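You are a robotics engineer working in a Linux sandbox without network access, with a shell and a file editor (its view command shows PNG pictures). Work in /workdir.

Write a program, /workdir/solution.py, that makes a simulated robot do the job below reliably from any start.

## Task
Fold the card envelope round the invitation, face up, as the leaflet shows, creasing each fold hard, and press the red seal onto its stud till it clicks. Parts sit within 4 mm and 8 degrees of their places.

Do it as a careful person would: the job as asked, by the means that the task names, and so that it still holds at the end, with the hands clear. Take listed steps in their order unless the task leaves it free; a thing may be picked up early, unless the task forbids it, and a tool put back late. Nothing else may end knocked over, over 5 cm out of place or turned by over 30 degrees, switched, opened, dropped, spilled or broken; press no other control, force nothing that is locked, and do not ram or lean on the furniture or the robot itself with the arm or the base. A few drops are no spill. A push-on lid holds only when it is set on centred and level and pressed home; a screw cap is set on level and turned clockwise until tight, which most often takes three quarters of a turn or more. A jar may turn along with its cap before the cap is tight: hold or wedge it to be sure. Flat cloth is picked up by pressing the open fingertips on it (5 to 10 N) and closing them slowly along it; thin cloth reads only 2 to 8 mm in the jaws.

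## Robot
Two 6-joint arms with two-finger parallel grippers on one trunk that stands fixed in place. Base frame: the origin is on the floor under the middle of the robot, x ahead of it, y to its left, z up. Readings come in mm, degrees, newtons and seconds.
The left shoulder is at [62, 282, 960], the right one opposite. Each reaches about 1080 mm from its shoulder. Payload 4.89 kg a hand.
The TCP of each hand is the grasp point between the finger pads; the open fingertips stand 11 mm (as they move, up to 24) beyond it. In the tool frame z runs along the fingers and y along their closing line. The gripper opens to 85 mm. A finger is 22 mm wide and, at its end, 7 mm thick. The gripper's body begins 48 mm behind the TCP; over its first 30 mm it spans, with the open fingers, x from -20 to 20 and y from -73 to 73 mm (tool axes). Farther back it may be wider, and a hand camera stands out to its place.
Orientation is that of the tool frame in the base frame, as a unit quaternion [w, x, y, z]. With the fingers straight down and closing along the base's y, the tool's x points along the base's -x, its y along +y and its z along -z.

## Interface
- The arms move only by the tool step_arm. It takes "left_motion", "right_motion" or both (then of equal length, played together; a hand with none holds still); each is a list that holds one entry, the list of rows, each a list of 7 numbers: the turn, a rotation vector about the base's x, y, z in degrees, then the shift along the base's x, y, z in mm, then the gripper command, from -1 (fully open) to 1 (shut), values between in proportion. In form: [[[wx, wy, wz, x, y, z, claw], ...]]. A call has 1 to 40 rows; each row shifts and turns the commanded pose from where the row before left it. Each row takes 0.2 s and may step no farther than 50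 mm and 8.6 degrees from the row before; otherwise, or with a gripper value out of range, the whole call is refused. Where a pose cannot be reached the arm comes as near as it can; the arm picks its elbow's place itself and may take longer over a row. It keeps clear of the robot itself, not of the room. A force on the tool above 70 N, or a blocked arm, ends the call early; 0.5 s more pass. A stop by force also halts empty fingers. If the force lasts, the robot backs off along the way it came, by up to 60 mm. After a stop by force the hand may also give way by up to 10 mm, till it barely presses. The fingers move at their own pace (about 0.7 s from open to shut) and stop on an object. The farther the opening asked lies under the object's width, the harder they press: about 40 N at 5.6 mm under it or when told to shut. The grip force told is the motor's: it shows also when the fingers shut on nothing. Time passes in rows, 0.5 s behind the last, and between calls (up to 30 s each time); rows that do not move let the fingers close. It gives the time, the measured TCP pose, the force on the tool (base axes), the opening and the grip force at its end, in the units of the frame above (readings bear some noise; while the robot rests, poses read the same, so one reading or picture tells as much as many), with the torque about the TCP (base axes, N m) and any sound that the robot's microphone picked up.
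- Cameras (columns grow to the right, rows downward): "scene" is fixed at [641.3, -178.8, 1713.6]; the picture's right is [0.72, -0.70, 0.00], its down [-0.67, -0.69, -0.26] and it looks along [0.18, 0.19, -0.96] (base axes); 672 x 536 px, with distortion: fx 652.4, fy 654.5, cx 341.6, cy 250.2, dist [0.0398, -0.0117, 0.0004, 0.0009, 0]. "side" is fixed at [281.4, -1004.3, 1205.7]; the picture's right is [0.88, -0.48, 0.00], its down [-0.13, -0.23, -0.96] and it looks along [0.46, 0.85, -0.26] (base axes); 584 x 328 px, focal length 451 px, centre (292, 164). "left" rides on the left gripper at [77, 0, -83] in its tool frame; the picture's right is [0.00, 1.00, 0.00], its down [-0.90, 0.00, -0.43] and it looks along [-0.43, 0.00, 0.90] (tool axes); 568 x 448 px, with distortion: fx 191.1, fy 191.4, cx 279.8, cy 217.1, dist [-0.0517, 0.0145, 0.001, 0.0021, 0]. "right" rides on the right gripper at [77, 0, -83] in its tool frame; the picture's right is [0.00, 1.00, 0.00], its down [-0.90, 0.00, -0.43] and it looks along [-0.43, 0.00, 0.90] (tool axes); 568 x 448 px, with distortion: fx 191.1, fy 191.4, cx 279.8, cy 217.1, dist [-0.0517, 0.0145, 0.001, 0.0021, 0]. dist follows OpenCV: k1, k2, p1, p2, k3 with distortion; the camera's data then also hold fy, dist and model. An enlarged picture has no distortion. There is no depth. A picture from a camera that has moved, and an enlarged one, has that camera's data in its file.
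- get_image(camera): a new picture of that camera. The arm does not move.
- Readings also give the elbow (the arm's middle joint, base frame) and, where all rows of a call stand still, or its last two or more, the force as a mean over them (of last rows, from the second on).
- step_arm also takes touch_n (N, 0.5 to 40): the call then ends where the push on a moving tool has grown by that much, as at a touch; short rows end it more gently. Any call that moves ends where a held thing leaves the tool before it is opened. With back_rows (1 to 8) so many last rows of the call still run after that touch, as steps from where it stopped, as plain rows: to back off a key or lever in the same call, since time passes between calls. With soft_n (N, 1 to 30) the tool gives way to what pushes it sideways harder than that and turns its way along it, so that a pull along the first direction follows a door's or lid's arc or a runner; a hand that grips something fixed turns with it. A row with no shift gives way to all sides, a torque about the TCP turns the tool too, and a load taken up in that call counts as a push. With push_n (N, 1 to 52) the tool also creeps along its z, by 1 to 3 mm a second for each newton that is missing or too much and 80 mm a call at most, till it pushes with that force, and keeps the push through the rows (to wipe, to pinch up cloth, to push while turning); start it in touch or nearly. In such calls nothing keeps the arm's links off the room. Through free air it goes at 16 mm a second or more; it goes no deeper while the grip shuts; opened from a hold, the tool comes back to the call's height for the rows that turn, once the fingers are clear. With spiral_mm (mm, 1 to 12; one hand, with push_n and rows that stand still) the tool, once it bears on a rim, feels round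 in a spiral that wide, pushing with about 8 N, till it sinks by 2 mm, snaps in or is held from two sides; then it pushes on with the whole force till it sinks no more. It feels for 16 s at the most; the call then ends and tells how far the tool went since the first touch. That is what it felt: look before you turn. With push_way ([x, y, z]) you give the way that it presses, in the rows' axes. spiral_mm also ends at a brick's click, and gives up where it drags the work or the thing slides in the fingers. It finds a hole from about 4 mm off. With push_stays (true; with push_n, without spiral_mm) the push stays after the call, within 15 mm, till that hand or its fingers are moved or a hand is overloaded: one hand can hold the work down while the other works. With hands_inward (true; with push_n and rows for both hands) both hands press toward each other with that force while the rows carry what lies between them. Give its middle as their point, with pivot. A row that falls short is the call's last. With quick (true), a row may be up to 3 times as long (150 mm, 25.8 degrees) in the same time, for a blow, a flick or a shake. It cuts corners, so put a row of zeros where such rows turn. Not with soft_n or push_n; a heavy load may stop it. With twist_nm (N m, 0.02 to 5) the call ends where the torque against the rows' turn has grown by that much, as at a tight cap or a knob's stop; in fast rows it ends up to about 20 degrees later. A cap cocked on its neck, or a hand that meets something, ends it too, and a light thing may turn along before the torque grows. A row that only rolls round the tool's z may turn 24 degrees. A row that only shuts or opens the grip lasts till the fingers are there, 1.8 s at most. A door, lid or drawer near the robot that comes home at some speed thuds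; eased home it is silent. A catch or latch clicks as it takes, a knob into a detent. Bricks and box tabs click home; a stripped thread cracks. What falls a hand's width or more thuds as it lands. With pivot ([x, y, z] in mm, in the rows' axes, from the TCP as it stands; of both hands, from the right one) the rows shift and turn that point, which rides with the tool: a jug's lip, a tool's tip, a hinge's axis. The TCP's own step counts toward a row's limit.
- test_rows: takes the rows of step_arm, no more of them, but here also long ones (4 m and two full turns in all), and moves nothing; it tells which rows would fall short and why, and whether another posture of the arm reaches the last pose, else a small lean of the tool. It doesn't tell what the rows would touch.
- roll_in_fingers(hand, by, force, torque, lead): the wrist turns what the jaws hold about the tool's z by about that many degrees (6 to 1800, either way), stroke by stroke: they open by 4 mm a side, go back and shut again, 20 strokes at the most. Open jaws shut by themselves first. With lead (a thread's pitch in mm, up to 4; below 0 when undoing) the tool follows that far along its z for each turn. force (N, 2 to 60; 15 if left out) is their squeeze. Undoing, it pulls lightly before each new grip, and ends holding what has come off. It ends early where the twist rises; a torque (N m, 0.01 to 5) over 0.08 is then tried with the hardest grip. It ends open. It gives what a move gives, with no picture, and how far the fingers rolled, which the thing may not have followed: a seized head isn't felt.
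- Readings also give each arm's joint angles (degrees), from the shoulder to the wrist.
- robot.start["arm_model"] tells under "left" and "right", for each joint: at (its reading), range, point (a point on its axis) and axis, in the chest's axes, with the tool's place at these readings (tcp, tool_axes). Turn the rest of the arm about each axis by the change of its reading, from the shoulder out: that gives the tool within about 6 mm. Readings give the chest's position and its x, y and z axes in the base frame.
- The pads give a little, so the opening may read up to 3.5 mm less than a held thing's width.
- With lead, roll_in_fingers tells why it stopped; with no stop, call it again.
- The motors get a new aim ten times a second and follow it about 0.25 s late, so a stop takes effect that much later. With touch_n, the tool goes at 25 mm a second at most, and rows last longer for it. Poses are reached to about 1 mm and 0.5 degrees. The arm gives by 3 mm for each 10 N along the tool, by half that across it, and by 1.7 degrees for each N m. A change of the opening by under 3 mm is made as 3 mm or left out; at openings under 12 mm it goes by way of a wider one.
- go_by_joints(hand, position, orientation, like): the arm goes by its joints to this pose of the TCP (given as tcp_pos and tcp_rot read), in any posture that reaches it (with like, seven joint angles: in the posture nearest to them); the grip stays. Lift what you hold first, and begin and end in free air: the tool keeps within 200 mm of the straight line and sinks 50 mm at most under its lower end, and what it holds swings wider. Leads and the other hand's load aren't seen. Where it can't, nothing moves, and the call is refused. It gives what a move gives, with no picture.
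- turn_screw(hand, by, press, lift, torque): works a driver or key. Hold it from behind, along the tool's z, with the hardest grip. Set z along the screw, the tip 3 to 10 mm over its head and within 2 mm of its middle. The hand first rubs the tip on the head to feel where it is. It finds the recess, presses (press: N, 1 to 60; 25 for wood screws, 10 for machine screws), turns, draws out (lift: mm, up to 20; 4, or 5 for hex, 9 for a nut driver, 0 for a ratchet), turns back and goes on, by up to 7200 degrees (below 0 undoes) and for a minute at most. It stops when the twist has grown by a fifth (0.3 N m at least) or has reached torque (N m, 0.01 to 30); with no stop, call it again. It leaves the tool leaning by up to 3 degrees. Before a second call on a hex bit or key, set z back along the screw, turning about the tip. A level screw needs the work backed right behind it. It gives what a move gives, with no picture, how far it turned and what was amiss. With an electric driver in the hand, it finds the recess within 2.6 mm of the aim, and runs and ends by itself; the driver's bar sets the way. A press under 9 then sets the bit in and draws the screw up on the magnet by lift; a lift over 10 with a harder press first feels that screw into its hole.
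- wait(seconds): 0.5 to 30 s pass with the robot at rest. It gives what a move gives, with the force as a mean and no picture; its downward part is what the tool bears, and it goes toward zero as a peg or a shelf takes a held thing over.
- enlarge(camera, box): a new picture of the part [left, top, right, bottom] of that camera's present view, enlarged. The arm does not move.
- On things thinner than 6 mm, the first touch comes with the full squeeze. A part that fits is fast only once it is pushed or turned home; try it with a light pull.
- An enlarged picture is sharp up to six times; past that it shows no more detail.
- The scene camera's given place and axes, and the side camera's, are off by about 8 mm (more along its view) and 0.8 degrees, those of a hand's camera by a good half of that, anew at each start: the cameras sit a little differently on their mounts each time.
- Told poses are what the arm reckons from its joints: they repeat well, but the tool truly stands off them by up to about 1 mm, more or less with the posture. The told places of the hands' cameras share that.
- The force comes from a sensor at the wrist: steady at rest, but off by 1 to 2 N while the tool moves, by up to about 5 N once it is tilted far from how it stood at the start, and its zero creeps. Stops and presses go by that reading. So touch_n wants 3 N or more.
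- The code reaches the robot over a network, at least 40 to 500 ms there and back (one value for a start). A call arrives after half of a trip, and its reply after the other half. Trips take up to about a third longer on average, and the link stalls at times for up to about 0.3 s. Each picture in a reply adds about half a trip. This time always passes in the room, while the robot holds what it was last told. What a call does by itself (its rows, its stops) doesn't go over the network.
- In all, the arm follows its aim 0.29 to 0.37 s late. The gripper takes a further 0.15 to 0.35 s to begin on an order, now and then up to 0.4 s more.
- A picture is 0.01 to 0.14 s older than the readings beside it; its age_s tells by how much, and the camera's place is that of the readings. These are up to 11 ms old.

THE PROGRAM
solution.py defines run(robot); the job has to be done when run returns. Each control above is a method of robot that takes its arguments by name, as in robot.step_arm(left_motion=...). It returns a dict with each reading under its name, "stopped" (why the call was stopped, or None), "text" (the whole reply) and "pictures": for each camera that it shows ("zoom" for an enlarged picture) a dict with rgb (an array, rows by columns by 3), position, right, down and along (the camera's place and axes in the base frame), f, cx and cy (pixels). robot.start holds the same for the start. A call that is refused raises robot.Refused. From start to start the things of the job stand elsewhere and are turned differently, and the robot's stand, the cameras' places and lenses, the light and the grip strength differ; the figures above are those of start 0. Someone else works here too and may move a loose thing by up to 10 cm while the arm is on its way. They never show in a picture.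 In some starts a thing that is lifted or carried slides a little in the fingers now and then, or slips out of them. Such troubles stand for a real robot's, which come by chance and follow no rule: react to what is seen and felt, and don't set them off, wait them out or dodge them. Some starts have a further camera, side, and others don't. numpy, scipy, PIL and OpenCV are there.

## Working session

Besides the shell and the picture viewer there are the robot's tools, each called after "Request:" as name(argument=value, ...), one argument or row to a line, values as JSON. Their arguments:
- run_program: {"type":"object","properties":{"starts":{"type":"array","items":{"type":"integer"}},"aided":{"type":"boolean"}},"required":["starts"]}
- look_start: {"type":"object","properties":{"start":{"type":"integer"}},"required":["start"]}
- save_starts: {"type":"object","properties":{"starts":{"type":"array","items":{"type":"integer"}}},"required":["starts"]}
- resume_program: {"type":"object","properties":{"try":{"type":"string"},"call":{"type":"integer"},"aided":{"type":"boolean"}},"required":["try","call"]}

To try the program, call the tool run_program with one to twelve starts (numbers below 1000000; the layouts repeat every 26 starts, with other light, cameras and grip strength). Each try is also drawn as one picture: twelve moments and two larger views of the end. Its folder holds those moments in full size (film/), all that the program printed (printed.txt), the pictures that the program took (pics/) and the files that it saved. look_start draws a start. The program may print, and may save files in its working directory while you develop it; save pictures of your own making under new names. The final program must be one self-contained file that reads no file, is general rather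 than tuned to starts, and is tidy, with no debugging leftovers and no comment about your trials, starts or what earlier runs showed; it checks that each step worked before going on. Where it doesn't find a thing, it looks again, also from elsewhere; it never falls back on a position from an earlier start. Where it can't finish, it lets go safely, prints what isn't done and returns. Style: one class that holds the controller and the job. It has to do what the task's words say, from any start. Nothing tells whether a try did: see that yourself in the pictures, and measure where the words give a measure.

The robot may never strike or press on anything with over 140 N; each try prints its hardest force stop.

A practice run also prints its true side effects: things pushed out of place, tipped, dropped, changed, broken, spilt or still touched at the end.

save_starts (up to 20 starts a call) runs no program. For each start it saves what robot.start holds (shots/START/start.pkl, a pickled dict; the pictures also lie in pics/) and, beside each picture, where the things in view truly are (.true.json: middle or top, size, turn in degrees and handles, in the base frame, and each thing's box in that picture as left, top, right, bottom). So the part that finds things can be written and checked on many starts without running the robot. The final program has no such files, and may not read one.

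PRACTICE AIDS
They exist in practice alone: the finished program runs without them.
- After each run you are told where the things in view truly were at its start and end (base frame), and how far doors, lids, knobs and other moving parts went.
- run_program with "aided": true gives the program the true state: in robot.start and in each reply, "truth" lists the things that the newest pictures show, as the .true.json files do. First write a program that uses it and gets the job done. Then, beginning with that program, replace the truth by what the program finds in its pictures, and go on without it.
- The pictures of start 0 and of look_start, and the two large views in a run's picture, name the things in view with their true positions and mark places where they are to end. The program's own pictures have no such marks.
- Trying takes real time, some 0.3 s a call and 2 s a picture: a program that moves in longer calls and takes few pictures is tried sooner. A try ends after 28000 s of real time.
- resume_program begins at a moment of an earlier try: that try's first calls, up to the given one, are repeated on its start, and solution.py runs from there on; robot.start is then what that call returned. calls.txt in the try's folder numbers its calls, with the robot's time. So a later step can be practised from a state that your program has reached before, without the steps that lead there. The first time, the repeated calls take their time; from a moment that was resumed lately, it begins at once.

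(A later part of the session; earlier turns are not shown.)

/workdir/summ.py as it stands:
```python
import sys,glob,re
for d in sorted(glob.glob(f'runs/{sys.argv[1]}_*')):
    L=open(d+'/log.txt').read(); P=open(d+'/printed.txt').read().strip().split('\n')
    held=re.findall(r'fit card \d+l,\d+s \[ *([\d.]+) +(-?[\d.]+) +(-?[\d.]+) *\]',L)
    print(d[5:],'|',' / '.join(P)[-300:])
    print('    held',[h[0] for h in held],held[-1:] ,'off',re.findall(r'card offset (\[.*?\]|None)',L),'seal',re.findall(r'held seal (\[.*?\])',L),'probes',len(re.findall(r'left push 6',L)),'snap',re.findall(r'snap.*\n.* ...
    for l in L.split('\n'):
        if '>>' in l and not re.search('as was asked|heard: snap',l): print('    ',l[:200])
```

Request:
run_program(
  starts=[1052,1053,1054,1055,1056,1057,1058,1059,1060,1061,1062,1063],
  aided=true,
)

```text
start 1052: the program ran to its end; ended at 426 s after 287 calls; force stops 0; side effects: none; picture: runs/026_start1052/film.png
truly, at the start (base frame, mm): card envelope middle [814.0, 43.0, 751.0], turned -92.0 degrees; thick invitation middle [806.0, -202.0, 789.0], turned -92.0 degrees; red seal middle [833.0, 359.0, 753.0], turned -11.0 degrees; card envelope right flap middle [811.0, -40.0, 759.0], turned to 19.9 degrees (shut 180.0, open 0.0); card envelope long flap middle [709.0, 47.0, 761.0], turned to 13.6 degrees (shut 180.0, open 0.0); envelope board middle [796.0, 43.0, 764.0], turned -92.0 degrees
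truly, at the end (base frame, mm): card envelope middle [816.0, 43.0, 751.0], turned -93.0 degrees; thick invitation middle [815.0, 43.0, 752.0], turned -93.0 degrees; red seal middle [821.0, 43.0, 764.0], turned -11.0 degrees; card envelope left flap middle [817.0, 78.0, 754.0], turned to 179.7 degrees (shut 180.0, open 0.0); card envelope long flap middle [796.0, 44.0, 756.0], turned to 180.1 degrees (shut 180.0, open 0.0); card envelope top flap middle [841.0, 42.0, 758.0], turned to 179.7 degrees (shut 180.0, open 0.0); envelope board middle [797.0, 43.0, 764.0], turned -92.0 degrees; card envelope right flap middle [814.0, 9.0, 754.0], turned to 179.7 degrees (shut 180.0, open 0.0); envelope leaflet middle [1126.0, 111.0, 873.0], turned -85.0 degrees; yellow t-shirt middle [979.0, -474.0, 772.0], its own corners (two of the hem, then the upper outer ends) [[974.0, -394.0, 741.0], [983.0, -466.0, 741.0], [881.0, -523.0, 741.0], [1056.0, -419.0, 741.0]], the middle of its top edge [957.0, -557.0, 745.0], 20% lying open
truly, parts that move: card envelope right flap turns from 180 (shut) to 0 (open) degrees: 19.9 at the start, 19.9 to 180.1 on the way, 179.7 at the end; card envelope long flap turns from 180 (shut) to 0 (open) degrees: 13.6 at the start, 13.6 to 180.1 on the way, 180.1 at the end; card envelope left flap turns from 180 (shut) to 0 (open) degrees: 19.9 at the start, 19.9 to 180.1 on the way, 179.7 at the end; card envelope top flap turns from 180 (shut) to 0 (open) degrees: 14.6 at the start, 14.6 to 180.1 on the way, 179.7 at the end
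The envelope is folded and sealed.

start 1053: the program ran to its end; ended at 455 s after 293 calls; force stops 0; side effects: none; picture: runs/026_start1053/film.png
truly, at the start (base frame, mm): card envelope middle [813.0, 120.0, 751.0], turned -90.0 degrees; thick invitation middle [815.0, -125.0, 789.0], turned -90.0 degrees; red seal middle [831.0, 385.0, 753.0], turned -21.0 degrees; card envelope left flap middle [813.0, 202.0, 759.0], turned to 19.9 degrees (shut 180.0, open 0.0); card envelope long flap middle [708.0, 120.0, 761.0], turned to 13.6 degrees (shut 180.0, open 0.0); card envelope right flap middle [813.0, 37.0, 759.0], turned to 19.9 degrees (shut 180.0, open 0.0); envelope board middle [795.0, 120.0, 764.0], turned -90.0 degrees; yellow t-shirt middle [979.0, -374.0, 772.0], its own corners (two of the hem, then the upper outer ends) [[974.0, -294.0, 741.0], [983.0, -366.0, 741.0], [881.0, -423.0, 741.0], [1056.0, -319.0, 741.0]], the middle of its top edge [957.0, -457.0, 745.0], 20% lying open; card envelope top flap middle [914.0, 119.0, 761.0], turned to 14.6 degrees (shut 180.0, open 0.0)
truly, at the end (base frame, mm): card envelope middle [816.0, 120.0, 751.0], turned -92.0 degrees; thick invitation middle [817.0, 118.0, 752.0], turned -91.0 degrees; red seal middle [821.0, 120.0, 764.0], turned -13.0 degrees; card envelope left flap middle [817.0, 155.0, 754.0], turned to 179.7 degrees (shut 180.0, open 0.0); card envelope long flap middle [796.0, 121.0, 756.0], turned to 180.1 degrees (shut 180.0, open 0.0); card envelope top flap middle [841.0, 119.0, 758.0], turned to 179.7 degrees (shut 180.0, open 0.0); envelope board middle [795.0, 120.0, 764.0], turned -90.0 degrees; card envelope right flap middle [814.0, 86.0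, 754.0], turned to 179.7 degrees (shut 180.0, open 0.0); yellow t-shirt middle [979.0, -374.0, 772.0], its own corners (two of the hem, then the upper outer ends) [[974.0, -294.0, 741.0], [983.0, -366.0, 741.0], [881.0, -423.0, 741.0], [1056.0, -319.0, 741.0]], the middle of its top edge [957.0, -457.0, 745.0], 20% lying open; envelope leaflet middle [1108.0, 195.0, 873.0], turned -94.0 degrees
truly, parts that move: card envelope left flap turns from 180 (shut) to 0 (open) degrees: 19.9 at the start, 19.9 to 180.1 on the way, 179.7 at the end; card envelope long flap turns from 180 (shut) to 0 (open) degrees: 13.6 at the start, 13.6 to 180.1 on the way, 180.1 at the end; card envelope right flap turns from 180 (shut) to 0 (open) degrees: 19.9 at the start, 19.4 to 180.1 on the way, 179.7 at the end; card envelope top flap turns from 180 (shut) to 0 (open) degrees: 14.6 at the start, 14.6 to 180.1 on the way, 179.7 at the end
The envelope is folded and sealed.

start 1054: the program ran to its end; ended at 439 s after 303 calls; force stops 0; side effects: none; picture: runs/026_start1054/film.png
truly, at the start (base frame, mm): card envelope middle [811.0, 56.0, 751.0], turned -88.0 degrees; thick invitation middle [822.0, -189.0, 789.0], turned -88.0 degrees; red seal middle [787.0, 256.0, 753.0], turned 142.0 degrees; card envelope long flap middle [705.0, 52.0, 761.0], turned to 13.6 degrees (shut 180.0, open 0.0); card envelope left flap middle [807.0, 138.0, 759.0], turned to 19.9 degrees (shut 180.0, open 0.0)
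truly, at the end (base frame, mm): card envelope middle [812.0, 57.0, 751.0], turned -88.0 degrees; thick invitation middle [812.0, 56.0, 752.0], turned -89.0 degrees; red seal middle [817.0, 57.0, 764.0], turned 141.0 degrees; card envelope left flap middle [811.0, 92.0, 754.0], turned to 179.7 degrees (shut 180.0, open 0.0); card envelope long flap middle [792.0, 56.0, 756.0], turned to 180.1 degrees (shut 180.0, open 0.0); card envelope top flap middle [837.0, 57.0, 758.0], turned to 179.7 degrees (shut 180.0, open 0.0); envelope board middle [793.0, 55.0, 764.0], turned -88.0 degrees; card envelope right flap middle [813.0, 22.0, 754.0], turned to 179.7 degrees (shut 180.0, open 0.0); yellow t-shirt middle [979.0, -474.0, 772.0], its own corners (two of the hem, then the upper outer ends) [[974.0, -394.0, 741.0], [983.0, -466.0, 741.0], [881.0, -523.0, 741.0], [1056.0, -419.0, 741.0]], the middle of its top edge [957.0, -557.0, 745.0], 20% lying open; envelope leaflet middle [1135.0, -96.0, 873.0], turned -96.0 degrees
truly, parts that move: card envelope long flap turns from 180 (shut) to 0 (open) degrees: 13.6 at the start, 13.6 to 180.1 on the way, 180.1 at the end; card envelope left flap turns from 180 (shut) to 0 (open) degrees: 19.9 at the start, 19.9 to 180.1 on the way, 179.7 at the end; card envelope top flap turns from 180 (shut) to 0 (open) degrees: 14.6 at the start, 14.6 to 180.1 on the way, 179.7 at the end; card envelope right flap turns from 180 (shut) to 0 (open) degrees: 19.9 at the start, 19.9 to 180.1 on the way, 179.7 at the end
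press the seal on: the seal has moved
The envelope is folded and sealed.

start 1055: the program ran to its end; ended at 443 s after 289 calls; force stops 0; side effects: none; picture: runs/026_start1055/film.png
truly, at the start (base frame, mm): card envelope middle [854.0, 66.0, 751.0], turned -90.0 degrees; thick invitation middle [854.0, -179.0, 789.0], turned -90.0 degrees; red seal middle [872.0, 357.0, 753.0], turned 155.0 degrees; card envelope long flap middle [749.0, 67.0, 761.0], turned to 13.6 degrees (shut 180.0, open 0.0); card envelope left flap middle [855.0, 149.0, 759.0], turned to 19.9 degrees (shut 180.0, open 0.0)
truly, at the end (base frame, mm): card envelope middle [857.0, 67.0, 751.0], turned -91.0 degrees; thick invitation middle [857.0, 67.0, 752.0], turned -91.0 degrees; red seal middle [862.0, 67.0, 764.0], turned 155.0 degrees; card envelope left flap middle [857.0, 102.0, 754.0], turned to 179.7 degrees (shut 180.0, open 0.0); card envelope long flap middle [837.0, 67.0, 756.0], turned to 180.1 degrees (shut 180.0, open 0.0); card envelope top flap middle [882.0, 67.0, 758.0], turned to 179.7 degrees (shut 180.0, open 0.0); envelope board middle [837.0, 66.0, 764.0], turned -90.0 degrees; card envelope right flap middle [857.0, 33.0, 754.0], turned to 179.7 degrees (shut 180.0, open 0.0); yellow t-shirt middle [1029.0, -474.0, 772.0], its own corners (two of the hem, then the upper outer ends) [[1024.0, -394.0, 741.0], [1033.0, -466.0, 741.0], [931.0, -523.0, 741.0], [1106.0, -419.0, 741.0]], the middle of its top edge [1007.0, -557.0, 745.0], 20% lying open; envelope leaflet middle [1145.0, -36.0, 873.0], turned -88.0 degrees
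truly, parts that move: card envelope long flap turns from 180 (shut) to 0 (open) degrees: 13.6 at the start, 13.6 to 180.1 on the way, 180.1 at the end; card envelope left flap turns from 180 (shut) to 0 (open) degrees: 19.9 at the start, 19.9 to 180.1 on the way, 179.7 at the end; card envelope top flap turns from 180 (shut) to 0 (open) degrees: 14.6 at the start, 14.6 to 180.1 on the way, 179.7 at the end; card envelope right flap turns from 180 (shut) to 0 (open) degrees: 19.9 at the start, 19.5 to 180.1 on the way, 179.7 at the end
The envelope is folded and sealed.

start 1056: the program ran to its end; ended at 414 s after 294 calls; force stops 0; side effects: none; picture: runs/026_start1056/film.png
truly, at the start (base frame, mm): card envelope middle [858.0, 66.0, 751.0], turned -92.0 degrees; thick invitation middle [851.0, -179.0, 789.0], turned -92.0 degrees; red seal middle [863.0, 348.0, 753.0], turned -104.0 degrees; card envelope left flap middle [861.0, 148.0, 759.0], turned to 19.9 degrees (shut 180.0, open 0.0); card envelope long flap middle [752.0, 70.0, 761.0], turned to 13.6 degrees (shut 180.0, open 0.0); card envelope right flap middle [855.0, -17.0, 759.0], turned to 19.9 degrees (shut 180.0, open 0.0); envelope board middle [840.0, 66.0, 764.0], turned -92.0 degrees
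truly, at the end (base frame, mm): card envelope middle [859.0, 67.0, 751.0], turned -93.0 degrees; thick invitation middle [860.0, 66.0, 752.0], turned -92.0 degrees; red seal middle [864.0, 66.0, 764.0], turned -103.0 degrees; card envelope left flap middle [861.0, 101.0, 754.0], turned to 179.7 degrees (shut 180.0, open 0.0); card envelope long flap middle [840.0, 68.0, 756.0], turned to 180.1 degrees (shut 180.0, open 0.0); card envelope top flap middle [884.0, 65.0, 758.0], turned to 179.7 degrees (shut 180.0, open 0.0); envelope board middle [840.0, 67.0, 764.0], turned -92.0 degrees; card envelope right flap middle [858.0, 32.0, 754.0], turned to 179.7 degrees (shut 180.0, open 0.0); yellow t-shirt middle [1029.0, -474.0, 772.0], its own corners (two of the hem, then the upper outer ends) [[1024.0, -394.0, 741.0], [1033.0, -466.0, 741.0], [931.0, -523.0, 741.0], [1106.0, -419.0, 741.0]], the middle of its top edge [1007.0, -557.0, 745.0], 20% lying open; envelope leaflet middle [1149.0, -40.0, 873.0], turned -89.0 degrees
truly, parts that move: card envelope left flap turns from 180 (shut) to 0 (open) degrees: 19.9 at the start, 19.9 to 180.1 on the way, 179.7 at the end; card envelope long flap turns from 180 (shut) to 0 (open) degrees: 13.6 at the start, 13.6 to 180.1 on the way, 180.1 at the end; card envelope right flap turns from 180 (shut) to 0 (open) degrees: 19.9 at the start, 19.9 to 180.1 on the way, 179.7 at the end; card envelope top flap turns from 180 (shut) to 0 (open) degrees: 14.6 at the start, 14.6 to 180.1 on the way, 179.7 at the end
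The envelope is folded and sealed.

start 1057: the program ran to its end; ended at 433 s after 286 calls; force stops 0; side effects: none; picture: runs/026_start1057/film.png
truly, at the start (base frame, mm): card envelope middle [814.0, 34.0, 751.0], turned -90.0 degrees; thick invitation middle [817.0, -211.0, 789.0], turned -90.0 degrees; red seal middle [781.0, 222.0, 753.0], turned -102.0 degrees; card envelope long flap middle [709.0, 33.0, 761.0], turned to 13.6 degrees (shut 180.0, open 0.0); card envelope right flap middle [815.0, -49.0, 759.0], turned to 19.9 degrees (shut 180.0, open 0.0); card envelope left flap middle [814.0, 116.0, 759.0], turned to 19.9 degrees (shut 180.0, open 0.0); envelope board middle [796.0, 34.0, 764.0], turned -90.0 degrees
truly, at the end (base frame, mm): card envelope middle [815.0, 34.0, 751.0], turned -90.0 degrees; thick invitation middle [815.0, 33.0, 752.0], turned -91.0 degrees; red seal middle [820.0, 34.0, 764.0], turned -102.0 degrees; card envelope left flap middle [815.0, 68.0, 754.0], turned to 179.7 degrees (shut 180.0, open 0.0); card envelope long flap middle [795.0, 34.0, 756.0], turned to 180.1 degrees (shut 180.0, open 0.0); card envelope top flap middle [840.0, 33.0, 758.0], turned to 179.7 degrees (shut 180.0, open 0.0); envelope board middle [797.0, 34.0, 764.0], turned -90.0 degrees; card envelope right flap middle [815.0, -1.0, 754.0], turned to 179.7 degrees (shut 180.0, open 0.0); yellow t-shirt middle [979.0, -474.0, 772.0], its own corners (two of the hem, then the upper outer ends) [[974.0, -394.0, 741.0], [983.0, -466.0, 741.0], [881.0, -523.0, 741.0], [1056.0, -419.0, 741.0]], the middle of its top edge [957.0, -557.0, 745.0], 20% lying open
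truly, parts that move: card envelope long flap turns from 180 (shut) to 0 (open) degrees: 13.6 at the start, 13.6 to 180.1 on the way, 180.1 at the end; card envelope right flap turns from 180 (shut) to 0 (open) degrees: 19.9 at the start, 19.9 to 180.1 on the way, 179.7 at the end; card envelope left flap turns from 180 (shut) to 0 (open) degrees: 19.9 at the start, 19.5 to 180.1 on the way, 179.7 at the end; card envelope top flap turns from 180 (shut) to 0 (open) degrees: 14.6 at the start, 14.6 to 180.1 on the way, 179.7 at the end
The envelope is folded and sealed.

start 1058: the program ran to its end; ended at 489 s after 286 calls; force stops 0; side effects: none; picture: runs/026_start1058/film.png
truly, at the start (base frame, mm): card envelope middle [815.0, 19.0, 751.0], turned -91.0 degrees; thick invitation middle [811.0, -226.0, 789.0], turned -91.0 degrees; red seal middle [749.0, 287.0, 753.0], turned -37.0 degrees; card envelope right flap middle [813.0, -63.0, 759.0], turned to 19.9 degrees (shut 180.0, open 0.0); card envelope long flap middle [710.0, 22.0, 761.0], turned to 13.6 degrees (shut 180.0, open 0.0); card envelope left flap middle [817.0, 102.0, 759.0], turned to 19.9 degrees (shut 180.0, open 0.0); envelope board middle [797.0, 20.0, 764.0], turned -91.0 degrees; card envelope top flap middle [916.0, 16.0, 761.0], turned to 14.6 degrees (shut 180.0, open 0.0)
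truly, at the end (base frame, mm): card envelope middle [817.0, 20.0, 751.0], turned -92.0 degrees; thick invitation middle [815.0, 20.0, 752.0], turned -92.0 degrees; red seal middle [822.0, 20.0, 764.0], turned -36.0 degrees; card envelope left flap middle [817.0, 55.0, 754.0], turned to 179.7 degrees (shut 180.0, open 0.0); card envelope long flap middle [797.0, 21.0, 756.0], turned to 180.1 degrees (shut 180.0, open 0.0); card envelope top flap middle [841.0, 19.0, 758.0], turned to 179.7 degrees (shut 180.0, open 0.0); envelope board middle [797.0, 20.0, 764.0], turned -91.0 degrees; card envelope right flap middle [815.0, -14.0, 754.0], turned to 179.7 degrees (shut 180.0, open 0.0); yellow t-shirt middle [979.0, -474.0, 772.0], its own corners (two of the hem, then the upper outer ends) [[974.0, -394.0, 741.0], [983.0, -466.0, 741.0], [881.0, -523.0, 741.0], [1056.0, -419.0, 741.0]], the middle of its top edge [957.0, -557.0, 745.0], 20% lying open
truly, parts that move: card envelope right flap turns from 180 (shut) to 0 (open) degrees: 19.9 at the start, 19.9 to 180.1 on the way, 179.7 at the end; card envelope long flap turns from 180 (shut) to 0 (open) degrees: 13.6 at the start, 13.6 to 180.1 on the way, 180.1 at the end; card envelope left flap turns from 180 (shut) to 0 (open) degrees: 19.9 at the start, 19.9 to 180.1 on the way, 179.7 at the end; card envelope top flap turns from 180 (shut) to 0 (open) degrees: 14.6 at the start, 14.6 to 180.1 on the way, 179.7 at the end
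The envelope is folded and sealed.

start 1059: the program ran to its end; ended at 456 s after 281 calls; force stops 0; side effects: none; picture: runs/026_start1059/film.png
truly, at the start (base frame, mm): card envelope middle [859.0, 87.0, 751.0], turned -89.0 degrees; thick invitation middle [867.0, -158.0, 789.0], turned -89.0 degrees; red seal middle [845.0, 294.0, 753.0], turned -79.0 degrees; card envelope long flap middle [753.0, 84.0, 761.0], turned to 13.6 degrees (shut 180.0, open 0.0); card envelope left flap middle [856.0, 169.0, 759.0], turned to 19.9 degrees (shut 180.0, open 0.0); envelope board middle [841.0, 86.0, 764.0], turned -89.0 degrees; card envelope right flap middle [861.0, 4.0, 759.0], turned to 19.9 degrees (shut 180.0, open 0.0)
truly, at the end (base frame, mm): card envelope middle [860.0, 88.0, 751.0], turned -89.0 degrees; thick invitation middle [860.0, 88.0, 752.0], turned -89.0 degrees; red seal middle [865.0, 88.0, 764.0], turned -78.0 degrees; card envelope left flap middle [859.0, 123.0, 754.0], turned to 179.7 degrees (shut 180.0, open 0.0); card envelope long flap middle [840.0, 88.0, 756.0], turned to 180.1 degrees (shut 180.0, open 0.0); card envelope top flap middle [885.0, 89.0, 758.0], turned to 179.7 degrees (shut 180.0, open 0.0); envelope board middle [841.0, 86.0, 764.0], turned -89.0 degrees; card envelope right flap middle [861.0, 54.0, 754.0], turned to 179.7 degrees (shut 180.0, open 0.0); yellow t-shirt middle [1029.0, -424.0, 772.0], its own corners (two of the hem, then the upper outer ends) [[1024.0, -344.0, 741.0], [1033.0, -416.0, 741.0], [931.0, -473.0, 741.0], [1106.0, -369.0, 741.0]], the middle of its top edge [1007.0, -507.0, 745.0], 20% lying open; envelope leaflet middle [1205.0, 83.0, 873.0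], turned -103.0 degrees
truly, parts that move: card envelope long flap turns from 180 (shut) to 0 (open) degrees: 13.6 at the start, 13.6 to 180.1 on the way, 180.1 at the end; card envelope left flap turns from 180 (shut) to 0 (open) degrees: 19.9 at the start, 19.9 to 180.1 on the way, 179.7 at the end; card envelope right flap turns from 180 (shut) to 0 (open) degrees: 19.9 at the start, 19.4 to 180.1 on the way, 179.7 at the end; card envelope top flap turns from 180 (shut) to 0 (open) degrees: 14.6 at the start, 14.6 to 180.1 on the way, 179.7 at the end
The envelope is folded and sealed.

start 1060: the program ran to its end; ended at 433 s after 299 calls; force stops 0; side effects: none; picture: runs/026_start1060/film.png
truly, at the start (base frame, mm): card envelope middle [804.0, 31.0, 751.0], turned -88.0 degrees; thick invitation middle [812.0, -214.0, 789.0], turned -88.0 degrees; red seal middle [770.0, 249.0, 753.0], turned -142.0 degrees; card envelope right flap middle [806.0, -51.0, 759.0], turned to 19.9 degrees (shut 180.0, open 0.0); card envelope long flap middle [698.0, 28.0, 761.0], turned to 13.6 degrees (shut 180.0, open 0.0); envelope board middle [786.0, 31.0, 764.0], turned -88.0 degrees; card envelope left flap middle [801.0, 114.0, 759.0], turned to 19.9 degrees (shut 180.0, open 0.0); card envelope top flap middle [904.0, 33.0, 761.0], turned to 14.6 degrees (shut 180.0, open 0.0)
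truly, at the end (base frame, mm): card envelope middle [806.0, 32.0, 751.0], turned -89.0 degrees; thick invitation middle [806.0, 32.0, 752.0], turned -89.0 degrees; red seal middle [811.0, 32.0, 764.0], turned -142.0 degrees; card envelope left flap middle [805.0, 67.0, 754.0], turned to 179.7 degrees (shut 180.0, open 0.0); card envelope long flap middle [786.0, 32.0, 756.0], turned to 180.1 degrees (shut 180.0, open 0.0); card envelope top flap middle [831.0, 32.0, 758.0], turned to 179.7 degrees (shut 180.0, open 0.0); envelope board middle [786.0, 31.0, 764.0], turned -88.0 degrees; card envelope right flap middle [806.0, -2.0, 754.0], turned to 179.7 degrees (shut 180.0, open 0.0); yellow t-shirt middle [979.0, -474.0, 772.0], its own corners (two of the hem, then the upper outer ends) [[974.0, -394.0, 741.0], [983.0, -466.0, 741.0], [881.0, -523.0, 741.0], [1056.0, -419.0, 741.0]], the middle of its top edge [957.0, -557.0, 745.0], 20% lying open; envelope leaflet middle [1151.0, 52.0, 873.0], turned -109.0 degrees
truly, parts that move: card envelope right flap turns from 180 (shut) to 0 (open) degrees: 19.9 at the start, 19.3 to 180.1 on the way, 179.7 at the end; card envelope long flap turns from 180 (shut) to 0 (open) degrees: 13.6 at the start, 13.6 to 180.1 on the way, 180.1 at the end; card envelope left flap turns from 180 (shut) to 0 (open) degrees: 19.9 at the start, 19.9 to 180.1 on the way, 179.7 at the end; card envelope top flap turns from 180 (shut) to 0 (open) degrees: 14.6 at the start, 14.6 to 180.1 on the way, 179.7 at the end
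press the seal on: the seal has moved
The envelope is folded and sealed.

start 1061: the program ran to its end; ended at 518 s after 283 calls; force stops 0; side effects: none; picture: runs/026_start1061/film.png
truly, at the start (base frame, mm): card envelope middle [806.0, 113.0, 751.0], turned -88.0 degrees; thick invitation middle [817.0, -132.0, 789.0], turned -88.0 degrees; red seal middle [724.0, 383.0, 753.0], turned -86.0 degrees; card envelope left flap middle [803.0, 195.0, 759.0], turned to 19.9 degrees (shut 180.0, open 0.0); card envelope long flap middle [701.0, 109.0, 761.0], turned to 13.6 degrees (shut 180.0, open 0.0)
truly, at the end (base frame, mm): card envelope middle [807.0, 113.0, 751.0], turned -88.0 degrees; thick invitation middle [808.0, 113.0, 752.0], turned -88.0 degrees; red seal middle [812.0, 113.0, 764.0], turned -86.0 degrees; card envelope left flap middle [806.0, 148.0, 754.0], turned to 179.7 degrees (shut 180.0, open 0.0); card envelope long flap middle [787.0, 112.0, 756.0], turned to 180.1 degrees (shut 180.0, open 0.0); card envelope top flap middle [832.0, 114.0, 758.0], turned to 179.7 degrees (shut 180.0, open 0.0); envelope board middle [789.0, 112.0, 764.0], turned -88.0 degrees; card envelope right flap middle [808.0, 78.0, 754.0], turned to 179.7 degrees (shut 180.0, open 0.0); yellow t-shirt middle [979.0, -424.0, 772.0], its own corners (two of the hem, then the upper outer ends) [[974.0, -344.0, 741.0], [983.0, -416.0, 741.0], [881.0, -473.0, 741.0], [1056.0, -369.0, 741.0]], the middle of its top edge [957.0, -507.0, 745.0], 20% lying open
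truly, parts that move: card envelope left flap turns from 180 (shut) to 0 (open) degrees: 19.9 at the start, 19.8 to 180.1 on the way, 179.7 at the end; card envelope long flap turns from 180 (shut) to 0 (open) degrees: 13.6 at the start, 13.6 to 180.1 on the way, 180.1 at the end; card envelope top flap turns from 180 (shut) to 0 (open) degrees: 14.6 at the start, 14.6 to 180.1 on the way, 179.7 at the end; card envelope right flap turns from 180 (shut) to 0 (open) degrees: 19.9 at the start, 19.7 to 180.1 on the way, 179.7 at the end
The envelope is folded and sealed.

start 1062: the program ran to its end; ended at 480 s after 287 calls; force stops 0; side effects: none; picture: runs/026_start1062/film.png
truly, at the start (base frame, mm): card envelope middle [803.0, 61.0, 751.0], turned -92.0 degrees; thick invitation middle [797.0, -184.0, 789.0], turned -92.0 degrees; red seal middle [734.0, 318.0, 753.0], turned -54.0 degrees; card envelope right flap middle [800.0, -22.0, 759.0], turned to 19.9 degrees (shut 180.0, open 0.0); card envelope long flap middle [698.0, 64.0, 761.0], turned to 13.6 degrees (shut 180.0, open 0.0); envelope board middle [785.0, 61.0, 764.0], turned -92.0 degrees; card envelope left flap middle [806.0, 143.0, 759.0], turned to 19.9 degrees (shut 180.0, open 0.0); card envelope top flap middle [904.0, 57.0, 761.0], turned to 14.6 degrees (shut 180.0, open 0.0)
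truly, at the end (base frame, mm): card envelope middle [805.0, 61.0, 751.0], turned -92.0 degrees; thick invitation middle [804.0, 61.0, 752.0], turned -92.0 degrees; red seal middle [810.0, 61.0, 764.0], turned -54.0 degrees; card envelope left flap middle [806.0, 96.0, 754.0], turned to 179.7 degrees (shut 180.0, open 0.0); card envelope long flap middle [785.0, 62.0, 756.0], turned to 180.1 degrees (shut 180.0, open 0.0); card envelope top flap middle [830.0, 60.0, 758.0], turned to 179.7 degrees (shut 180.0, open 0.0); envelope board middle [786.0, 61.0, 764.0], turned -92.0 degrees; card envelope right flap middle [804.0, 26.0, 754.0], turned to 179.7 degrees (shut 180.0, open 0.0); yellow t-shirt middle [979.0, -474.0, 772.0], its own corners (two of the hem, then the upper outer ends) [[974.0, -394.0, 741.0], [983.0, -466.0, 741.0], [881.0, -523.0, 741.0], [1056.0, -419.0, 741.0]], the middle of its top edge [957.0, -557.0, 745.0], 20% lying open
truly, parts that move: card envelope right flap turns from 180 (shut) to 0 (open) degrees: 19.9 at the start, 19.9 to 180.1 on the way, 179.7 at the end; card envelope long flap turns from 180 (shut) to 0 (open) degrees: 13.6 at the start, 13.6 to 180.1 on the way, 180.1 at the end; card envelope left flap turns from 180 (shut) to 0 (open) degrees: 19.9 at the start, 19.9 to 180.1 on the way, 179.7 at the end; card envelope top flap turns from 180 (shut) to 0 (open) degrees: 14.6 at the start, 14.6 to 180.1 on the way, 179.7 at the end
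The envelope is folded and sealed.

start 1063: the program ran to its end; ended at 472 s after 293 calls; force stops 0; side effects: none; picture: runs/026_start1063/film.png
truly, at the start (base frame, mm): card envelope middle [855.0, 20.0, 751.0], turned -90.0 degrees; thick invitation middle [856.0, -225.0, 789.0], turned -90.0 degrees; red seal middle [830.0, 213.0, 753.0], turned 16.0 degrees; card envelope long flap middle [750.0, 20.0, 761.0], turned to 13.6 degrees (shut 180.0, open 0.0); card envelope left flap middle [856.0, 102.0, 759.0], turned to 19.9 degrees (shut 180.0, open 0.0); envelope board middle [837.0, 20.0, 764.0], turned -90.0 degrees; card envelope right flap middle [855.0, -63.0, 759.0], turned to 19.9 degrees (shut 180.0, open 0.0)
truly, at the end (base frame, mm): card envelope middle [857.0, 20.0, 751.0], turned -91.0 degrees; thick invitation middle [857.0, 18.0, 752.0], turned -90.0 degrees; red seal middle [862.0, 19.0, 764.0], turned 17.0 degrees; card envelope left flap middle [858.0, 54.0, 754.0], turned to 179.7 degrees (shut 180.0, open 0.0); card envelope long flap middle [837.0, 20.0, 756.0], turned to 180.1 degrees (shut 180.0, open 0.0); card envelope top flap middle [882.0, 19.0, 758.0], turned to 179.7 degrees (shut 180.0, open 0.0); envelope board middle [838.0, 20.0, 764.0], turned -90.0 degrees; card envelope right flap middle [856.0, -15.0, 754.0], turned to 179.7 degrees (shut 180.0, open 0.0); envelope leaflet middle [1148.0, 108.0, 873.0], turned -91.0 degrees; yellow t-shirt middle [1029.0, -474.0, 772.0], its own corners (two of the hem, then the upper outer ends) [[1024.0, -394.0, 741.0], [1033.0, -466.0, 741.0], [931.0, -523.0, 741.0], [1106.0, -419.0, 741.0]], the middle of its top edge [1007.0, -557.0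, 745.0], 20% lying open
truly, parts that move: card envelope long flap turns from 180 (shut) to 0 (open) degrees: 13.6 at the start, 13.6 to 180.1 on the way, 180.1 at the end; card envelope left flap turns from 180 (shut) to 0 (open) degrees: 19.9 at the start, 19.9 to 180.1 on the way, 179.7 at the end; card envelope right flap turns from 180 (shut) to 0 (open) degrees: 19.9 at the start, 19.8 to 180.1 on the way, 179.7 at the end; card envelope top flap turns from 180 (shut) to 0 (open) degrees: 14.6 at the start, 14.6 to 180.1 on the way, 179.7 at the end
The envelope is folded and sealed.
```

```bash
cd /workdir; python3 summ.py 026; grep -h -B1 '!!!! the seal has' runs/026*/log.txt | cut -c1-120
```

```text
026_start1052 | The envelope is folded and sealed.
    held ['64.1', '63.8', '64.1', '63.8'] [('63.8', '0.7', '0.7')] off ['[ 0.1 -0.3 -0.5]'] seal ['[  0.    0.3 -18.8]'] probes 2 snap ['15'] drags 2
026_start1053 | The envelope is folded and sealed.
    held ['63.4', '63.4', '63.4', '63.4'] [('63.4', '-0.5', '-0.')] off ['[ 1.6 -0.1  0.2]'] seal ['[  0.    2.  -18.5]'] probes 3 snap ['22'] drags 2
026_start1054 | press the seal on: the seal has moved / The envelope is folded and sealed.
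    held ['64.2', '64.1', '63.7', '63.8'] [('63.8', '-0.2', '-0.')] off ['[ 0.5  0.3 -0. ]'] seal ['[  0.1  -1.2 -20.5]'] probes 2 snap ['28'] drags 2
026_start1055 | The envelope is folded and sealed.
    held ['64.4', '64.4', '64.', '63.8'] [('63.8', '-0.7', '-0.1')] off ['[0.2 0.3 0.1]'] seal ['[  0.1  -0.2 -19.3]'] probes 2 snap ['28'] drags 2
026_start1056 | The envelope is folded and sealed.
    held ['63.4', '63.5', '63.4', '62.9'] [('62.9', '-0.7', '-0.1')] off ['[ 0.9 -0.2  0.1]'] seal ['[ -0.4   0.1 -19.6]'] probes 3 snap ['22'] drags 2
026_start1057 | The envelope is folded and sealed.
    held ['64.2', '64.1', '64.', '64.1'] [('64.1', '0.2', '-0.1')] off ['[-0.1 -0.2 -0.7]'] seal ['[  0.5   0.4 -18.6]'] probes 2 snap ['28'] drags 2
026_start1058 | The envelope is folded and sealed.
    held ['64.3', '64.1', '63.5', '63.8'] [('63.8', '0.3', '0.')] off ['[-0.6  0.4 -0.1]'] seal ['[ -0.   -0.8 -20.1]'] probes 2 snap ['22'] drags 2
026_start1059 | The envelope is folded and sealed.
    held ['62.3', '62.3', '62.2'] [('62.2', '0.5', '-0.2')] off ['[ 0.2 -0.2  0.1]'] seal ['[ -0.2   0.1 -18.5]'] probes 2 snap ['15'] drags 2
026_start1060 | press the seal on: the seal has moved / The envelope is folded and sealed.
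    held ['63.4', '63.5', '63.7', '63.8'] [('63.8', '-0.2', '0.3')] off ['[ 0.6 -0.6  0. ]'] seal ['[  0.3  -0.6 -19.2]'] probes 2 snap ['15'] drags 2
026_start1061 | The envelope is folded and sealed.
    held ['62.9', '63.4', '62.9', '62.8'] [('62.8', '0.4', '-0.1')] off ['[ 1.6  0.4 -0.2]'] seal ['[ -0.1  -0.4 -19.7]'] probes 2 snap ['15'] drags 2
026_start1062 | The envelope is folded and sealed.
    held ['63.', '62.8', '63.3', '63.'] [('63.', '-0.5', '-0.4')] off ['[-0.5  0.3  0.1]'] seal ['[  0.2   0.  -18.6]'] probes 2 snap ['22'] drags 2
026_start1063 | The envelope is folded and sealed.
    held ['64.2', '64.', '63.9', '63.8'] [('63.8', '-0.5', '-0.2')] off ['[ 0.4 -0.2 -0.2]'] seal ['[ -0.6   1.3 -18.8]'] probes 3 snap ['28'] drags 2
[232] seal 73 left None true [819. 307. 753.] 0
[232] !!!! the seal has moved
--
[231] seal 72 left None true [688. 259. 753.] 0
[231] !!!! the seal has moved
```

```bash
cd /workdir; ls runs | head -40 | tr '\n' ' '; ls *.py | tr '\n' ' '; for r in runs/00[3-9]* runs/01[0-2]*; do echo "== $r $(wc -l < $r/printed.txt)"; grep -iE "creas|push|press" $r/printed.txt | cut -c1-170 | head -8; done
```

```text
003_start0 004_start0 005_start0 006_start0 007_start0 008_start0 009_start0 010_start0 011_start0 012_start0 013_start0 014_start0 015_start0 016_start0 017_start0 018_start0 019_start0 019_start14 019_start2 019_start24 020_start0 020_start2 021_start0 022_start0 023_start0 023_start1 023_start2 023_start24 023_start3 023_start4 024_start24 025_start10 025_start11 025_start24 025_start5 025_start6 025_start7 025_start8 025_start9 026_start1052 dev.py e1.py e2.py e3.py e4.py e5.py e6.py e7.py e8.py e9.py g1.py kin.py lib.py lib2.py main.py main_v1.py mont.py off.py outline.py solution.py summ.py t1.py t2.py t3.py t4.py t5.py tab.py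 v1.py v2.py v3.py v30.py == runs/003_start0 7
== runs/004_start0 58
push15 t=19 left p=[805.4  27.  774.2] F=[-4.4  1.4 15.2] op=0.0 st=None  left=19.9 long=13.6 right=19.9 top=14.6 env=[805.0, 27.0, 751.0] -89.0
== runs/005_start0 8
== runs/006_start0 16
== runs/007_start0 18
pressed t=37 right p=[802.2 -14.2 778.6] F=[-0.1 -0.7  1.2] op=0.0 st=None  left=19.9 long=13.6 right=19.9 top=14.6 env=[805.0, 27.0, 751.0] -89.0
== runs/008_start0 13
pressed t=48 right p=[801.6 -14.  776.1] F=[ 0.9 -0.3  3.4] op=0.0 st=None  left=19.9 long=13.6 right=19.9 top=14.6 env=[806.0, 27.0, 751.0] -89.0
== runs/009_start0 18
pressed t=130 right p=[802.3 -14.  775.3] F=[-1.6 -0.8  7.5] op=0.0 st=None  left=19.9 long=13.6 right=19.9 top=14.6 env=[806.0, 27.0, 751.0] -89.0
== runs/010_start0 14
pressed t=48 right p=[800.1 -13.3 775.9] F=[ 0.2 -0.1  4.3] op=0.0 st=None  left=10.2 long=13.6 right=19.9 top=14.6 env=[806.0, 27.0, 751.0] -89.0
== runs/011_start0 40
== runs/012_start0 39
press t=80 left p=[796.6  69.8 773.7] F=[-7.7 -0.4 29.5] op=0.0 st=None  left=180.1 long=13.6 right=19.9 top=14.6 env=[808.0, 24.0, 751.0] -91.0
crease t=83 left p=[830.2  89.5 773.9] F=[-11.6  -2.2  29.2] op=0.0 st=None  left=180.1 long=13.6 right=19.9 top=14.6 env=[808.0, 24.0, 751.0] -91.0
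crease t=87 left p=[766.2  90.8 774.1] F=[ 7.   0.1 30. ] op=0.0 st=None  left=180.1 long=13.6 right=19.9 top=14.6 env=[808.0, 24.0, 751.0] -91.0
crease t=91 left p=[791.5  89.  774. ] F=[-10.6   1.4  29.4] op=0.0 st=None  left=180.1 long=13.6 right=19.9 top=14.6 env=[808.0, 24.0, 751.0] -91.0
press t=110 right p=[798.2 -15.8 774.5] F=[-4.2 -0.8 29.3] op=0.0 st=None  left=180.1 long=19.3 right=180.1 top=15.5 env=[811.0, 24.0, 751.0] -90.0
crease t=114 right p=[832.8 -33.4 774.5] F=[-7.3  4.1 30.2] op=0.0 st=None  left=180.1 long=18.4 right=180.1 top=17.4 env=[812.0, 24.0, 751.0] -90.0
crease t=118 right p=[766.2 -38.  774.4] F=[ 4.5  0.7 30.6] op=0.0 st=None  left=180.1 long=19.9 right=180.1 top=15.8 env=[810.0, 24.0, 751.0] -90.0
crease t=121 right p=[796.4 -36.1 774.4] F=[-8.1 -0.9 30.2] op=0.0 st=None  left=180.1 long=21.2 right=180.1 top=15.8 env=[812.0, 25.0, 751.0] -89.0
```

```bash
cd /workdir; for r in 011_start0 012_start0; do echo == $r; cut -c1-160 runs/$r/printed.txt | sed 's/op=.*st=[A-Za-z]* //; s/env=.*//' ; done; cat e7.py | head -60
```

```text
== 011_start0
   >> taken
r30 s0 n4 t=76 left p=[805.3  63.  776.4] F=[-1.1  0.5  3.9]  left=180.1 long=13.6 right=19.9 top=14.6 
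   >> taken
   -> left=103.4 long=13.6 right=19.9 top=14.6 
   >> taken
r30 s0 n25 t=86 left p=[805.6  63.5 774.9] F=[-8.   2.8 24.5]  left=180.1 long=13.6 right=19.9 top=14.6 
   >> taken
   -> left=170.6 long=13.6 right=19.9 top=14.6 
   >> taken
r8 s0 n4 t=96 left p=[804.8  85.3 776.2] F=[-0.3  0.4  3.8]  left=180.1 long=13.6 right=19.9 top=14.6 
   >> taken
   -> left=170.6 long=13.6 right=19.9 top=14.6 
   >> taken
r8 s0 n8 t=105 left p=[805.3  85.3 775.7] F=[-2.5  1.   8. ]  left=180.1 long=13.6 right=19.9 top=14.6 
   >> taken
   -> left=170.6 long=13.6 right=19.9 top=14.6 
   >> taken
r8 s0 n14 t=115 left p=[805.   84.7 775.4] F=[-3.7  1.5 13.8]  left=180.1 long=13.6 right=19.9 top=14.6 
   >> taken
   -> left=170.7 long=13.6 right=19.9 top=14.6 
   >> taken
r8 s0 n22 t=125 left p=[805.3  84.7 775.1] F=[-6.4  1.5 21.1]  left=180.1 long=13.6 right=19.9 top=14.6 
   >> taken
   -> left=170.7 long=13.6 right=19.9 top=14.6 
   >> taken
r8 s0 n35 t=135 left p=[804.8  85.6 774.6] F=[-13.4   4.2  35.7]  left=180.1 long=13.6 right=19.9 top=14.6 
   >> taken
   -> left=170.7 long=13.6 right=19.9 top=14.6 
   >> taken
r8 s0 n50 t=145 left p=[804.8  85.  774.8] F=[-16.    3.3  50.8]  left=180.1 long=13.6 right=19.9 top=14.6 
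   >> taken
   -> left=170.7 long=13.6 right=19.9 top=14.6 
   >> taken
r8 s30 n35 t=155 left p=[774.8  84.7 774.8] F=[-9.5  2.8 33.6]  left=180.1 long=13.5 right=19.9 top=14.6 
   >> taken
   -> left=170.7 long=13.5 right=19.9 top=14.6 
   >> taken
r8 s-30 n35 t=166 left p=[835.4  86.1 774.7] F=[-10.9   2.1  35.7]  left=180.1 long=13.5 right=19.9 top=14.6 
   >> taken
   -> left=170.7 long=13.5 right=19.9 top=14.6 
== 012_start0
hold t=62 right p=[798.2 -17.8 773. ] F=[-2.3 -0.8 10.9]  left=16.0 long=13.6 right=19.9 top=14.6 
    left 16 [-10.  114.4   4.3] low -1.2
    left 24 [-10.  112.9   9.9] low 7.1
    left 32 [-10.  110.2  17.7] low 14.9
under t=68 left p=[785.6 157.6 772.3] F=[-2.3  9.1  0.9]  left=17.7 long=13.6 right=19.9 top=14.6 
left t=69 left p=[785.5 150.9 784.9] F=[-0.1  6.5  1.6]  left=32.3 long=13.6 right=19.9 top=14.6 
left t=72 left p=[786.3 135.6 802.1] F=[-3.4  4.2  2.7]  left=56.4 long=13.6 right=19.9 top=14.6 
left t=74 left p=[792.8  90.6 806.3] F=[-0.3  0.9 -1. ]  left=113.7 long=13.6 right=19.9 top=14.6 
left t=77 left p=[796.7  69.6 779.8] F=[-0.7  1.9 -0.9]  left=169.7 long=13.6 right=19.9 top=14.6 
press t=80 left p=[796.6  69.8 773.7] F=[-7.7 -0.4 29.5]  left=180.1 long=13.6 right=19.9 top=14.6 
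crease t=83 left p=[830.2  89.5 773.9] F=[-11.6  -2.2  29.2]  left=180.1 long=13.6 right=19.9 top=14.6 
crease t=87 left p=[766.2  90.8 774.1] F=[ 7.   0.1 30. ]  left=180.1 long=13.6 right=19.9 top=14.6 
crease t=91 left p=[791.5  89.  774. ] F=[-10.6   1.4  29.4]  left=180.1 long=13.6 right=19.9 top=14.6 
    right 16 [ -10.  -114.4    4.3] low -1.2
    right 24 [ -10.  -112.9    9.9] low 7.1
    right 32 [ -10.  -110.2   17.7] low 14.9
under t=99 right p=[ 789.8 -102.4  771.1] F=[-0.3 -1.3  0.9]  left=180.1 long=16.2 right=24.6 top=14.6 
right t=100 right p=[789.3 -97.9 784.3] F=[-0.5 -1.2  0.8]  left=180.1 long=16.2 right=38.4 top=14.6 
right t=102 right p=[791.4 -83.1 801.8] F=[-0.3 -1.3  0.7]  left=180.1 long=16.2 right=62.1 top=14.6 
right t=105 right p=[794.3 -38.6 808.6] F=[-0.2 -1.1  1.2]  left=180.1 long=16.2 right=117.6 top=14.6 
right t=108 right p=[798.4 -15.5 779.6] F=[ 0.1 -0.8  1.5]  left=180.1 long=16.2 right=172.8 top=14.6 
press t=110 right p=[798.2 -15.8 774.5] F=[-4.2 -0.8 29.3]  left=180.1 long=19.3 right=180.1 top=15.5 
crease t=114 right p=[832.8 -33.4 774.5] F=[-7.3  4.1 30.2]  left=180.1 long=18.4 right=180.1 top=17.4 
crease t=118 right p=[766.2 -38.  774.4] F=[ 4.5  0.7 30.6]  left=180.1 long=19.9 right=180.1 top=15.8 
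crease t=121 right p=[796.4 -36.1 774.4] F=[-8.1 -0.9 30.2]  left=180.1 long=21.2 right=180.1 top=15.8 
hold t=125 left p=[849.7  84.5 774. ] F=[-1.7  0.9 10.7]  left=180.1 long=20.9 right=180.1 top=16.5 
    long 11 [-154.1  -22.     6.1] low 3.2
    long 19 [-151.9  -22.    19.1] low 16.3
    long 27 [-147.7  -22.    31.6] low 28.8
under t=136 right p=[636.1  -3.  772.3] F=[-0.9 -1.4  0.2]  left=180.1 long=15.0 right=170.7 top=16.0 
long t=138 right p=[642.7  -1.8 798.5] F=[-0.8 -1.6 -0.2]  left=180.1 long=15.0 right=170.7 top=16.0 
long t=141 right p=[666.4  -3.  827.2] F=[-1.3 -1.1  0. ]  left=180.1 long=15.0 right=170.7 top=16.0 
long t=144 right p=[751.1  -4.2 836.2] F=[-1.  -1.1  0.5]  left=180.1 long=15.0 right=170.7 top=16.0 
long t=147 right p=[786.1  -5.4 784.4] F=[-0.9 -0.9  0.3]  left=180.1 long=15.0 right=170.7 top=16.0 
press t=149 right p=[785.6  -5.2 774.5] F=[-4.  -3.2 28.4]  left=180.1 long=19.0 right=180.1 top=16.1 
crease t=153 right p=[738.7  55.2 772.3] F=[-0.4 -7.8 30.3]  left=180.1 long=3.5 right=170.7 top=15.9 
crease t=157 right p=[736.3  24.5 772.5] F=[-4.7  1.4 30.3]  left=180.1 long=3.5 right=170.6 top=15.9 
crease t=160 right p=[738.9 -13.9 772.3] F=[-3.5  1.3 29.7]  left=180.1 long=3.5 right=170.5 top=15.9 
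 t=164 left p=[848.9  85.  828.4] F=[-0.6  1.3 -1.2]  left=170.7 long=3.6 right=170.5 top=15.9 
def run(robot):
    d=D(robot); d.env()
    RR=d.F(65,40,90); RL=d.F(-65,40,-90)
    lift(d,'right')
    poke(d,'right',0,-32,3,RR,12,push_stays=True); d.say('right','hold')
    d.go('left',[d.tip(0,120,70,RL)+(1,)])
    fold(d,'left','left',RL,[(14,47,4),(50,46,4),(130,40,2),(165,26,0)],24)
    push(d,'left',12); d.say('left','press'); lift(d,'left');  d.say('left','after12')
    for x in (0,32,-32): poke(d,'left',x,46,5,RL,35); d.say('left','crease'); lift(d,'left')
    poke(d,'left',0,44,5,RL,12,push_stays=True)
    lift(d,'right')
    fold(d,'right','right',d.F(60,40,90),[(14,47,-4),(50,46,-4),(130,40,-2),(165,26,0)],24)
    push(d,'right',35); d.say('right','press'); lift(d,'right')
    for x in (32,-32): poke(d,'right',x,-46,5,RR,35); d.say('right','crease'); lift(d,'right')
    RL=d.F(-80,40,-90)
    lift(d,'left')
    poke(d,'left',48,42,5,RL,12,push_stays=True); d.say('left','hold')
    lift(d,'right')
    RR=d.F(15,45,-90)
    d.go('right',[d.tip(-80,-120,130,d.F(40,40,0)),d.tip(-150,-40,80,RR)])
    fold(d,'right','long',RR,[(9,84,24),(45,83,24),(130,77,26),(168,60,28)],24)
    push(d,'right',35); d.say('right','press'); lift(d,'right')
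    for y in (35,0,-35): poke(d,'right',-50,y,6,RR,35); d.say('right','crease'); lift(d,'right')
    d.zoom('scene',d.P(0,0,30),190,'long'); d.say('left')
    poke(d,'right',-48,-25,6,d.F(35,40,-90),12,push_stays=True)
    lift(d,'left',70)
    RL=d.F(-65,55,-90)
    fold(d,'left','top',RL,[(9,56,42),(110,56,42),(165,50,32)],60)
    push(d,'left',35); d.say('left','press'); lift(d,'left')
    RL=d.F(-55,40,-90)
    for y in (35,0,-35): poke(d,'left',50,y,7,RL,35); d.say('left','crease'); lift(d,'left')
    lift(d,'right',100); lift(d,'left',80)
    d.zoom('scene',d.P(0,0,30),120,'top'); d.say('left'); print(inv(d))
```

```bash
cd /workdir; cat > solution.py <<'E'
import numpy as np
def run(robot):
    o=robot.get_image(camera='scene'); o2=robot.wait(seconds=0.5)
    t=o['truth']; t=t if isinstance(t,list) else t['things']
    print([ (x['centre'],x['tilt']) for x in t if 'invit' in x['name']], o2['right_tcp_pos'], o2['right_opening'])
E
sed -n 34,44p runs/025_start11/calls.txt; sed -n 8,14p runs/025_start11/log.txt | cut -c1-150
```

```text
34 66.1 s step_arm
35 66.2 s enlarge
36 66.4 s enlarge
37 66.5 s enlarge
38 69.2 s step_arm
39 70.6 s step_arm
40 72.2 s step_arm
41 75.8 s step_arm
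42 76.0 s enlarge
43 76.1 s enlarge
44 76.4 s enlarge
[33] fit card 013s,014r,015l [ 817.6 -209.9  790.1    0.1] true [ 818. -210.  789.    0.] hits [100  85  75] 1.00 0.3s
[37] fit card 016s,017r,018l [ 817.6 -209.9  790.2    0.1] true [ 818. -210.  789.    0.] hits [93 82 70] 0.99 0.2s
[39] right grip 0 1.6 24.2
[43] fit card 019l,020s [68.7  0.1  0.2] true [824.  36. 817.   1.] hits [89 95] 0.96 0.1s
[45] fit envelope 021l,022s [815.3  35.4 750.8   0.1] err [0.3 0.4 0.8 0.1] ang [19.5 19.5 13.3 14.6] true le20 lo14 ri20 to15 hits [61 74] 0.91 0.1s
[48] fit card 023l,024s [68.8  0.4  0.2] true [817.  35. 819.   0.] hits [90 95] 0.96 0.1s
[50] fit envelope 025l,026s [815.3  35.4 750.8   0.1] err [0.3 0.4 0.8 0.1] ang [19.5 19.4 13.5 14.6] true le20 lo14 ri20 to15 hits [63 71] 0.89 0.1s
```

Request:
resume_program(
  try="025_start11",
  call=40,
  aided=true,
)

```text
start 11: the program ran to its end; ended at 74 s after 2 calls; force stops 0; side effects: env card is still touched; picture: runs/027_start11/film.png
truly, at the start (base frame, mm): card envelope middle [815.0, 35.0, 751.0], turned -90.0 degrees; thick invitation middle [818.0, -210.0, 789.0], turned -90.0 degrees; red seal middle [779.0, 350.0, 753.0], turned 28.0 degrees; card envelope long flap middle [710.0, 35.0, 761.0], turned to 13.6 degrees (shut 180.0, open 0.0); card envelope right flap middle [815.0, -47.0, 759.0], turned to 19.9 degrees (shut 180.0, open 0.0); card envelope left flap middle [815.0, 118.0, 759.0], turned to 19.9 degrees (shut 180.0, open 0.0); envelope board middle [797.0, 35.0, 764.0], turned -90.0 degrees; card envelope top flap middle [916.0, 35.0, 761.0], turned to 14.6 degrees (shut 180.0, open 0.0)
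truly, at the end (base frame, mm): card envelope middle [815.0, 35.0, 751.0], turned -90.0 degrees; thick invitation middle [822.0, -209.0, 828.0], turned -90.0 degrees; red seal middle [779.0, 350.0, 753.0], turned 28.0 degrees; card envelope right flap middle [815.0, -47.0, 759.0], turned to 19.9 degrees (shut 180.0, open 0.0); card envelope left flap middle [815.0, 118.0, 759.0], turned to 19.9 degrees (shut 180.0, open 0.0); envelope board middle [797.0, 35.0, 764.0], turned -90.0 degrees; card envelope long flap middle [710.0, 35.0, 761.0], turned to 13.6 degrees (shut 180.0, open 0.0); card envelope top flap middle [916.0, 35.0, 761.0], turned to 14.6 degrees (shut 180.0, open 0.0); yellow t-shirt middle [979.0, -474.0, 772.0], its own corners (two of the hem, then the upper outer ends) [[974.0, -394.0, 741.0], [983.0, -466.0, 741.0], [881.0, -523.0, 741.0], [1056.0, -419.0, 741.0]], the middle of its top edge [957.0, -557.0, 745.0], 20% lying open; envelope leaflet middle [1152.0, -30.0, 873.0], turned -74.0 degrees
truly, parts that move: card envelope long flap turns from 180 (shut) to 0 (open) degrees: 13.6 at the start, 13.6 to 13.6 on the way, 13.6 at the end; card envelope right flap turns from 180 (shut) to 0 (open) degrees: 19.9 at the start, 19.9 to 19.9 on the way, 19.9 at the end; card envelope left flap turns from 180 (shut) to 0 (open) degrees: 19.9 at the start, 19.9 to 19.9 on the way, 19.9 at the end; card envelope top flap turns from 180 (shut) to 0 (open) degrees: 14.6 at the start, 14.6 to 14.6 on the way, 14.6 at the end
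[([822.0, -209.0, 828.0], 25)] [764.7, -209.5, 855.2] 1.6
```

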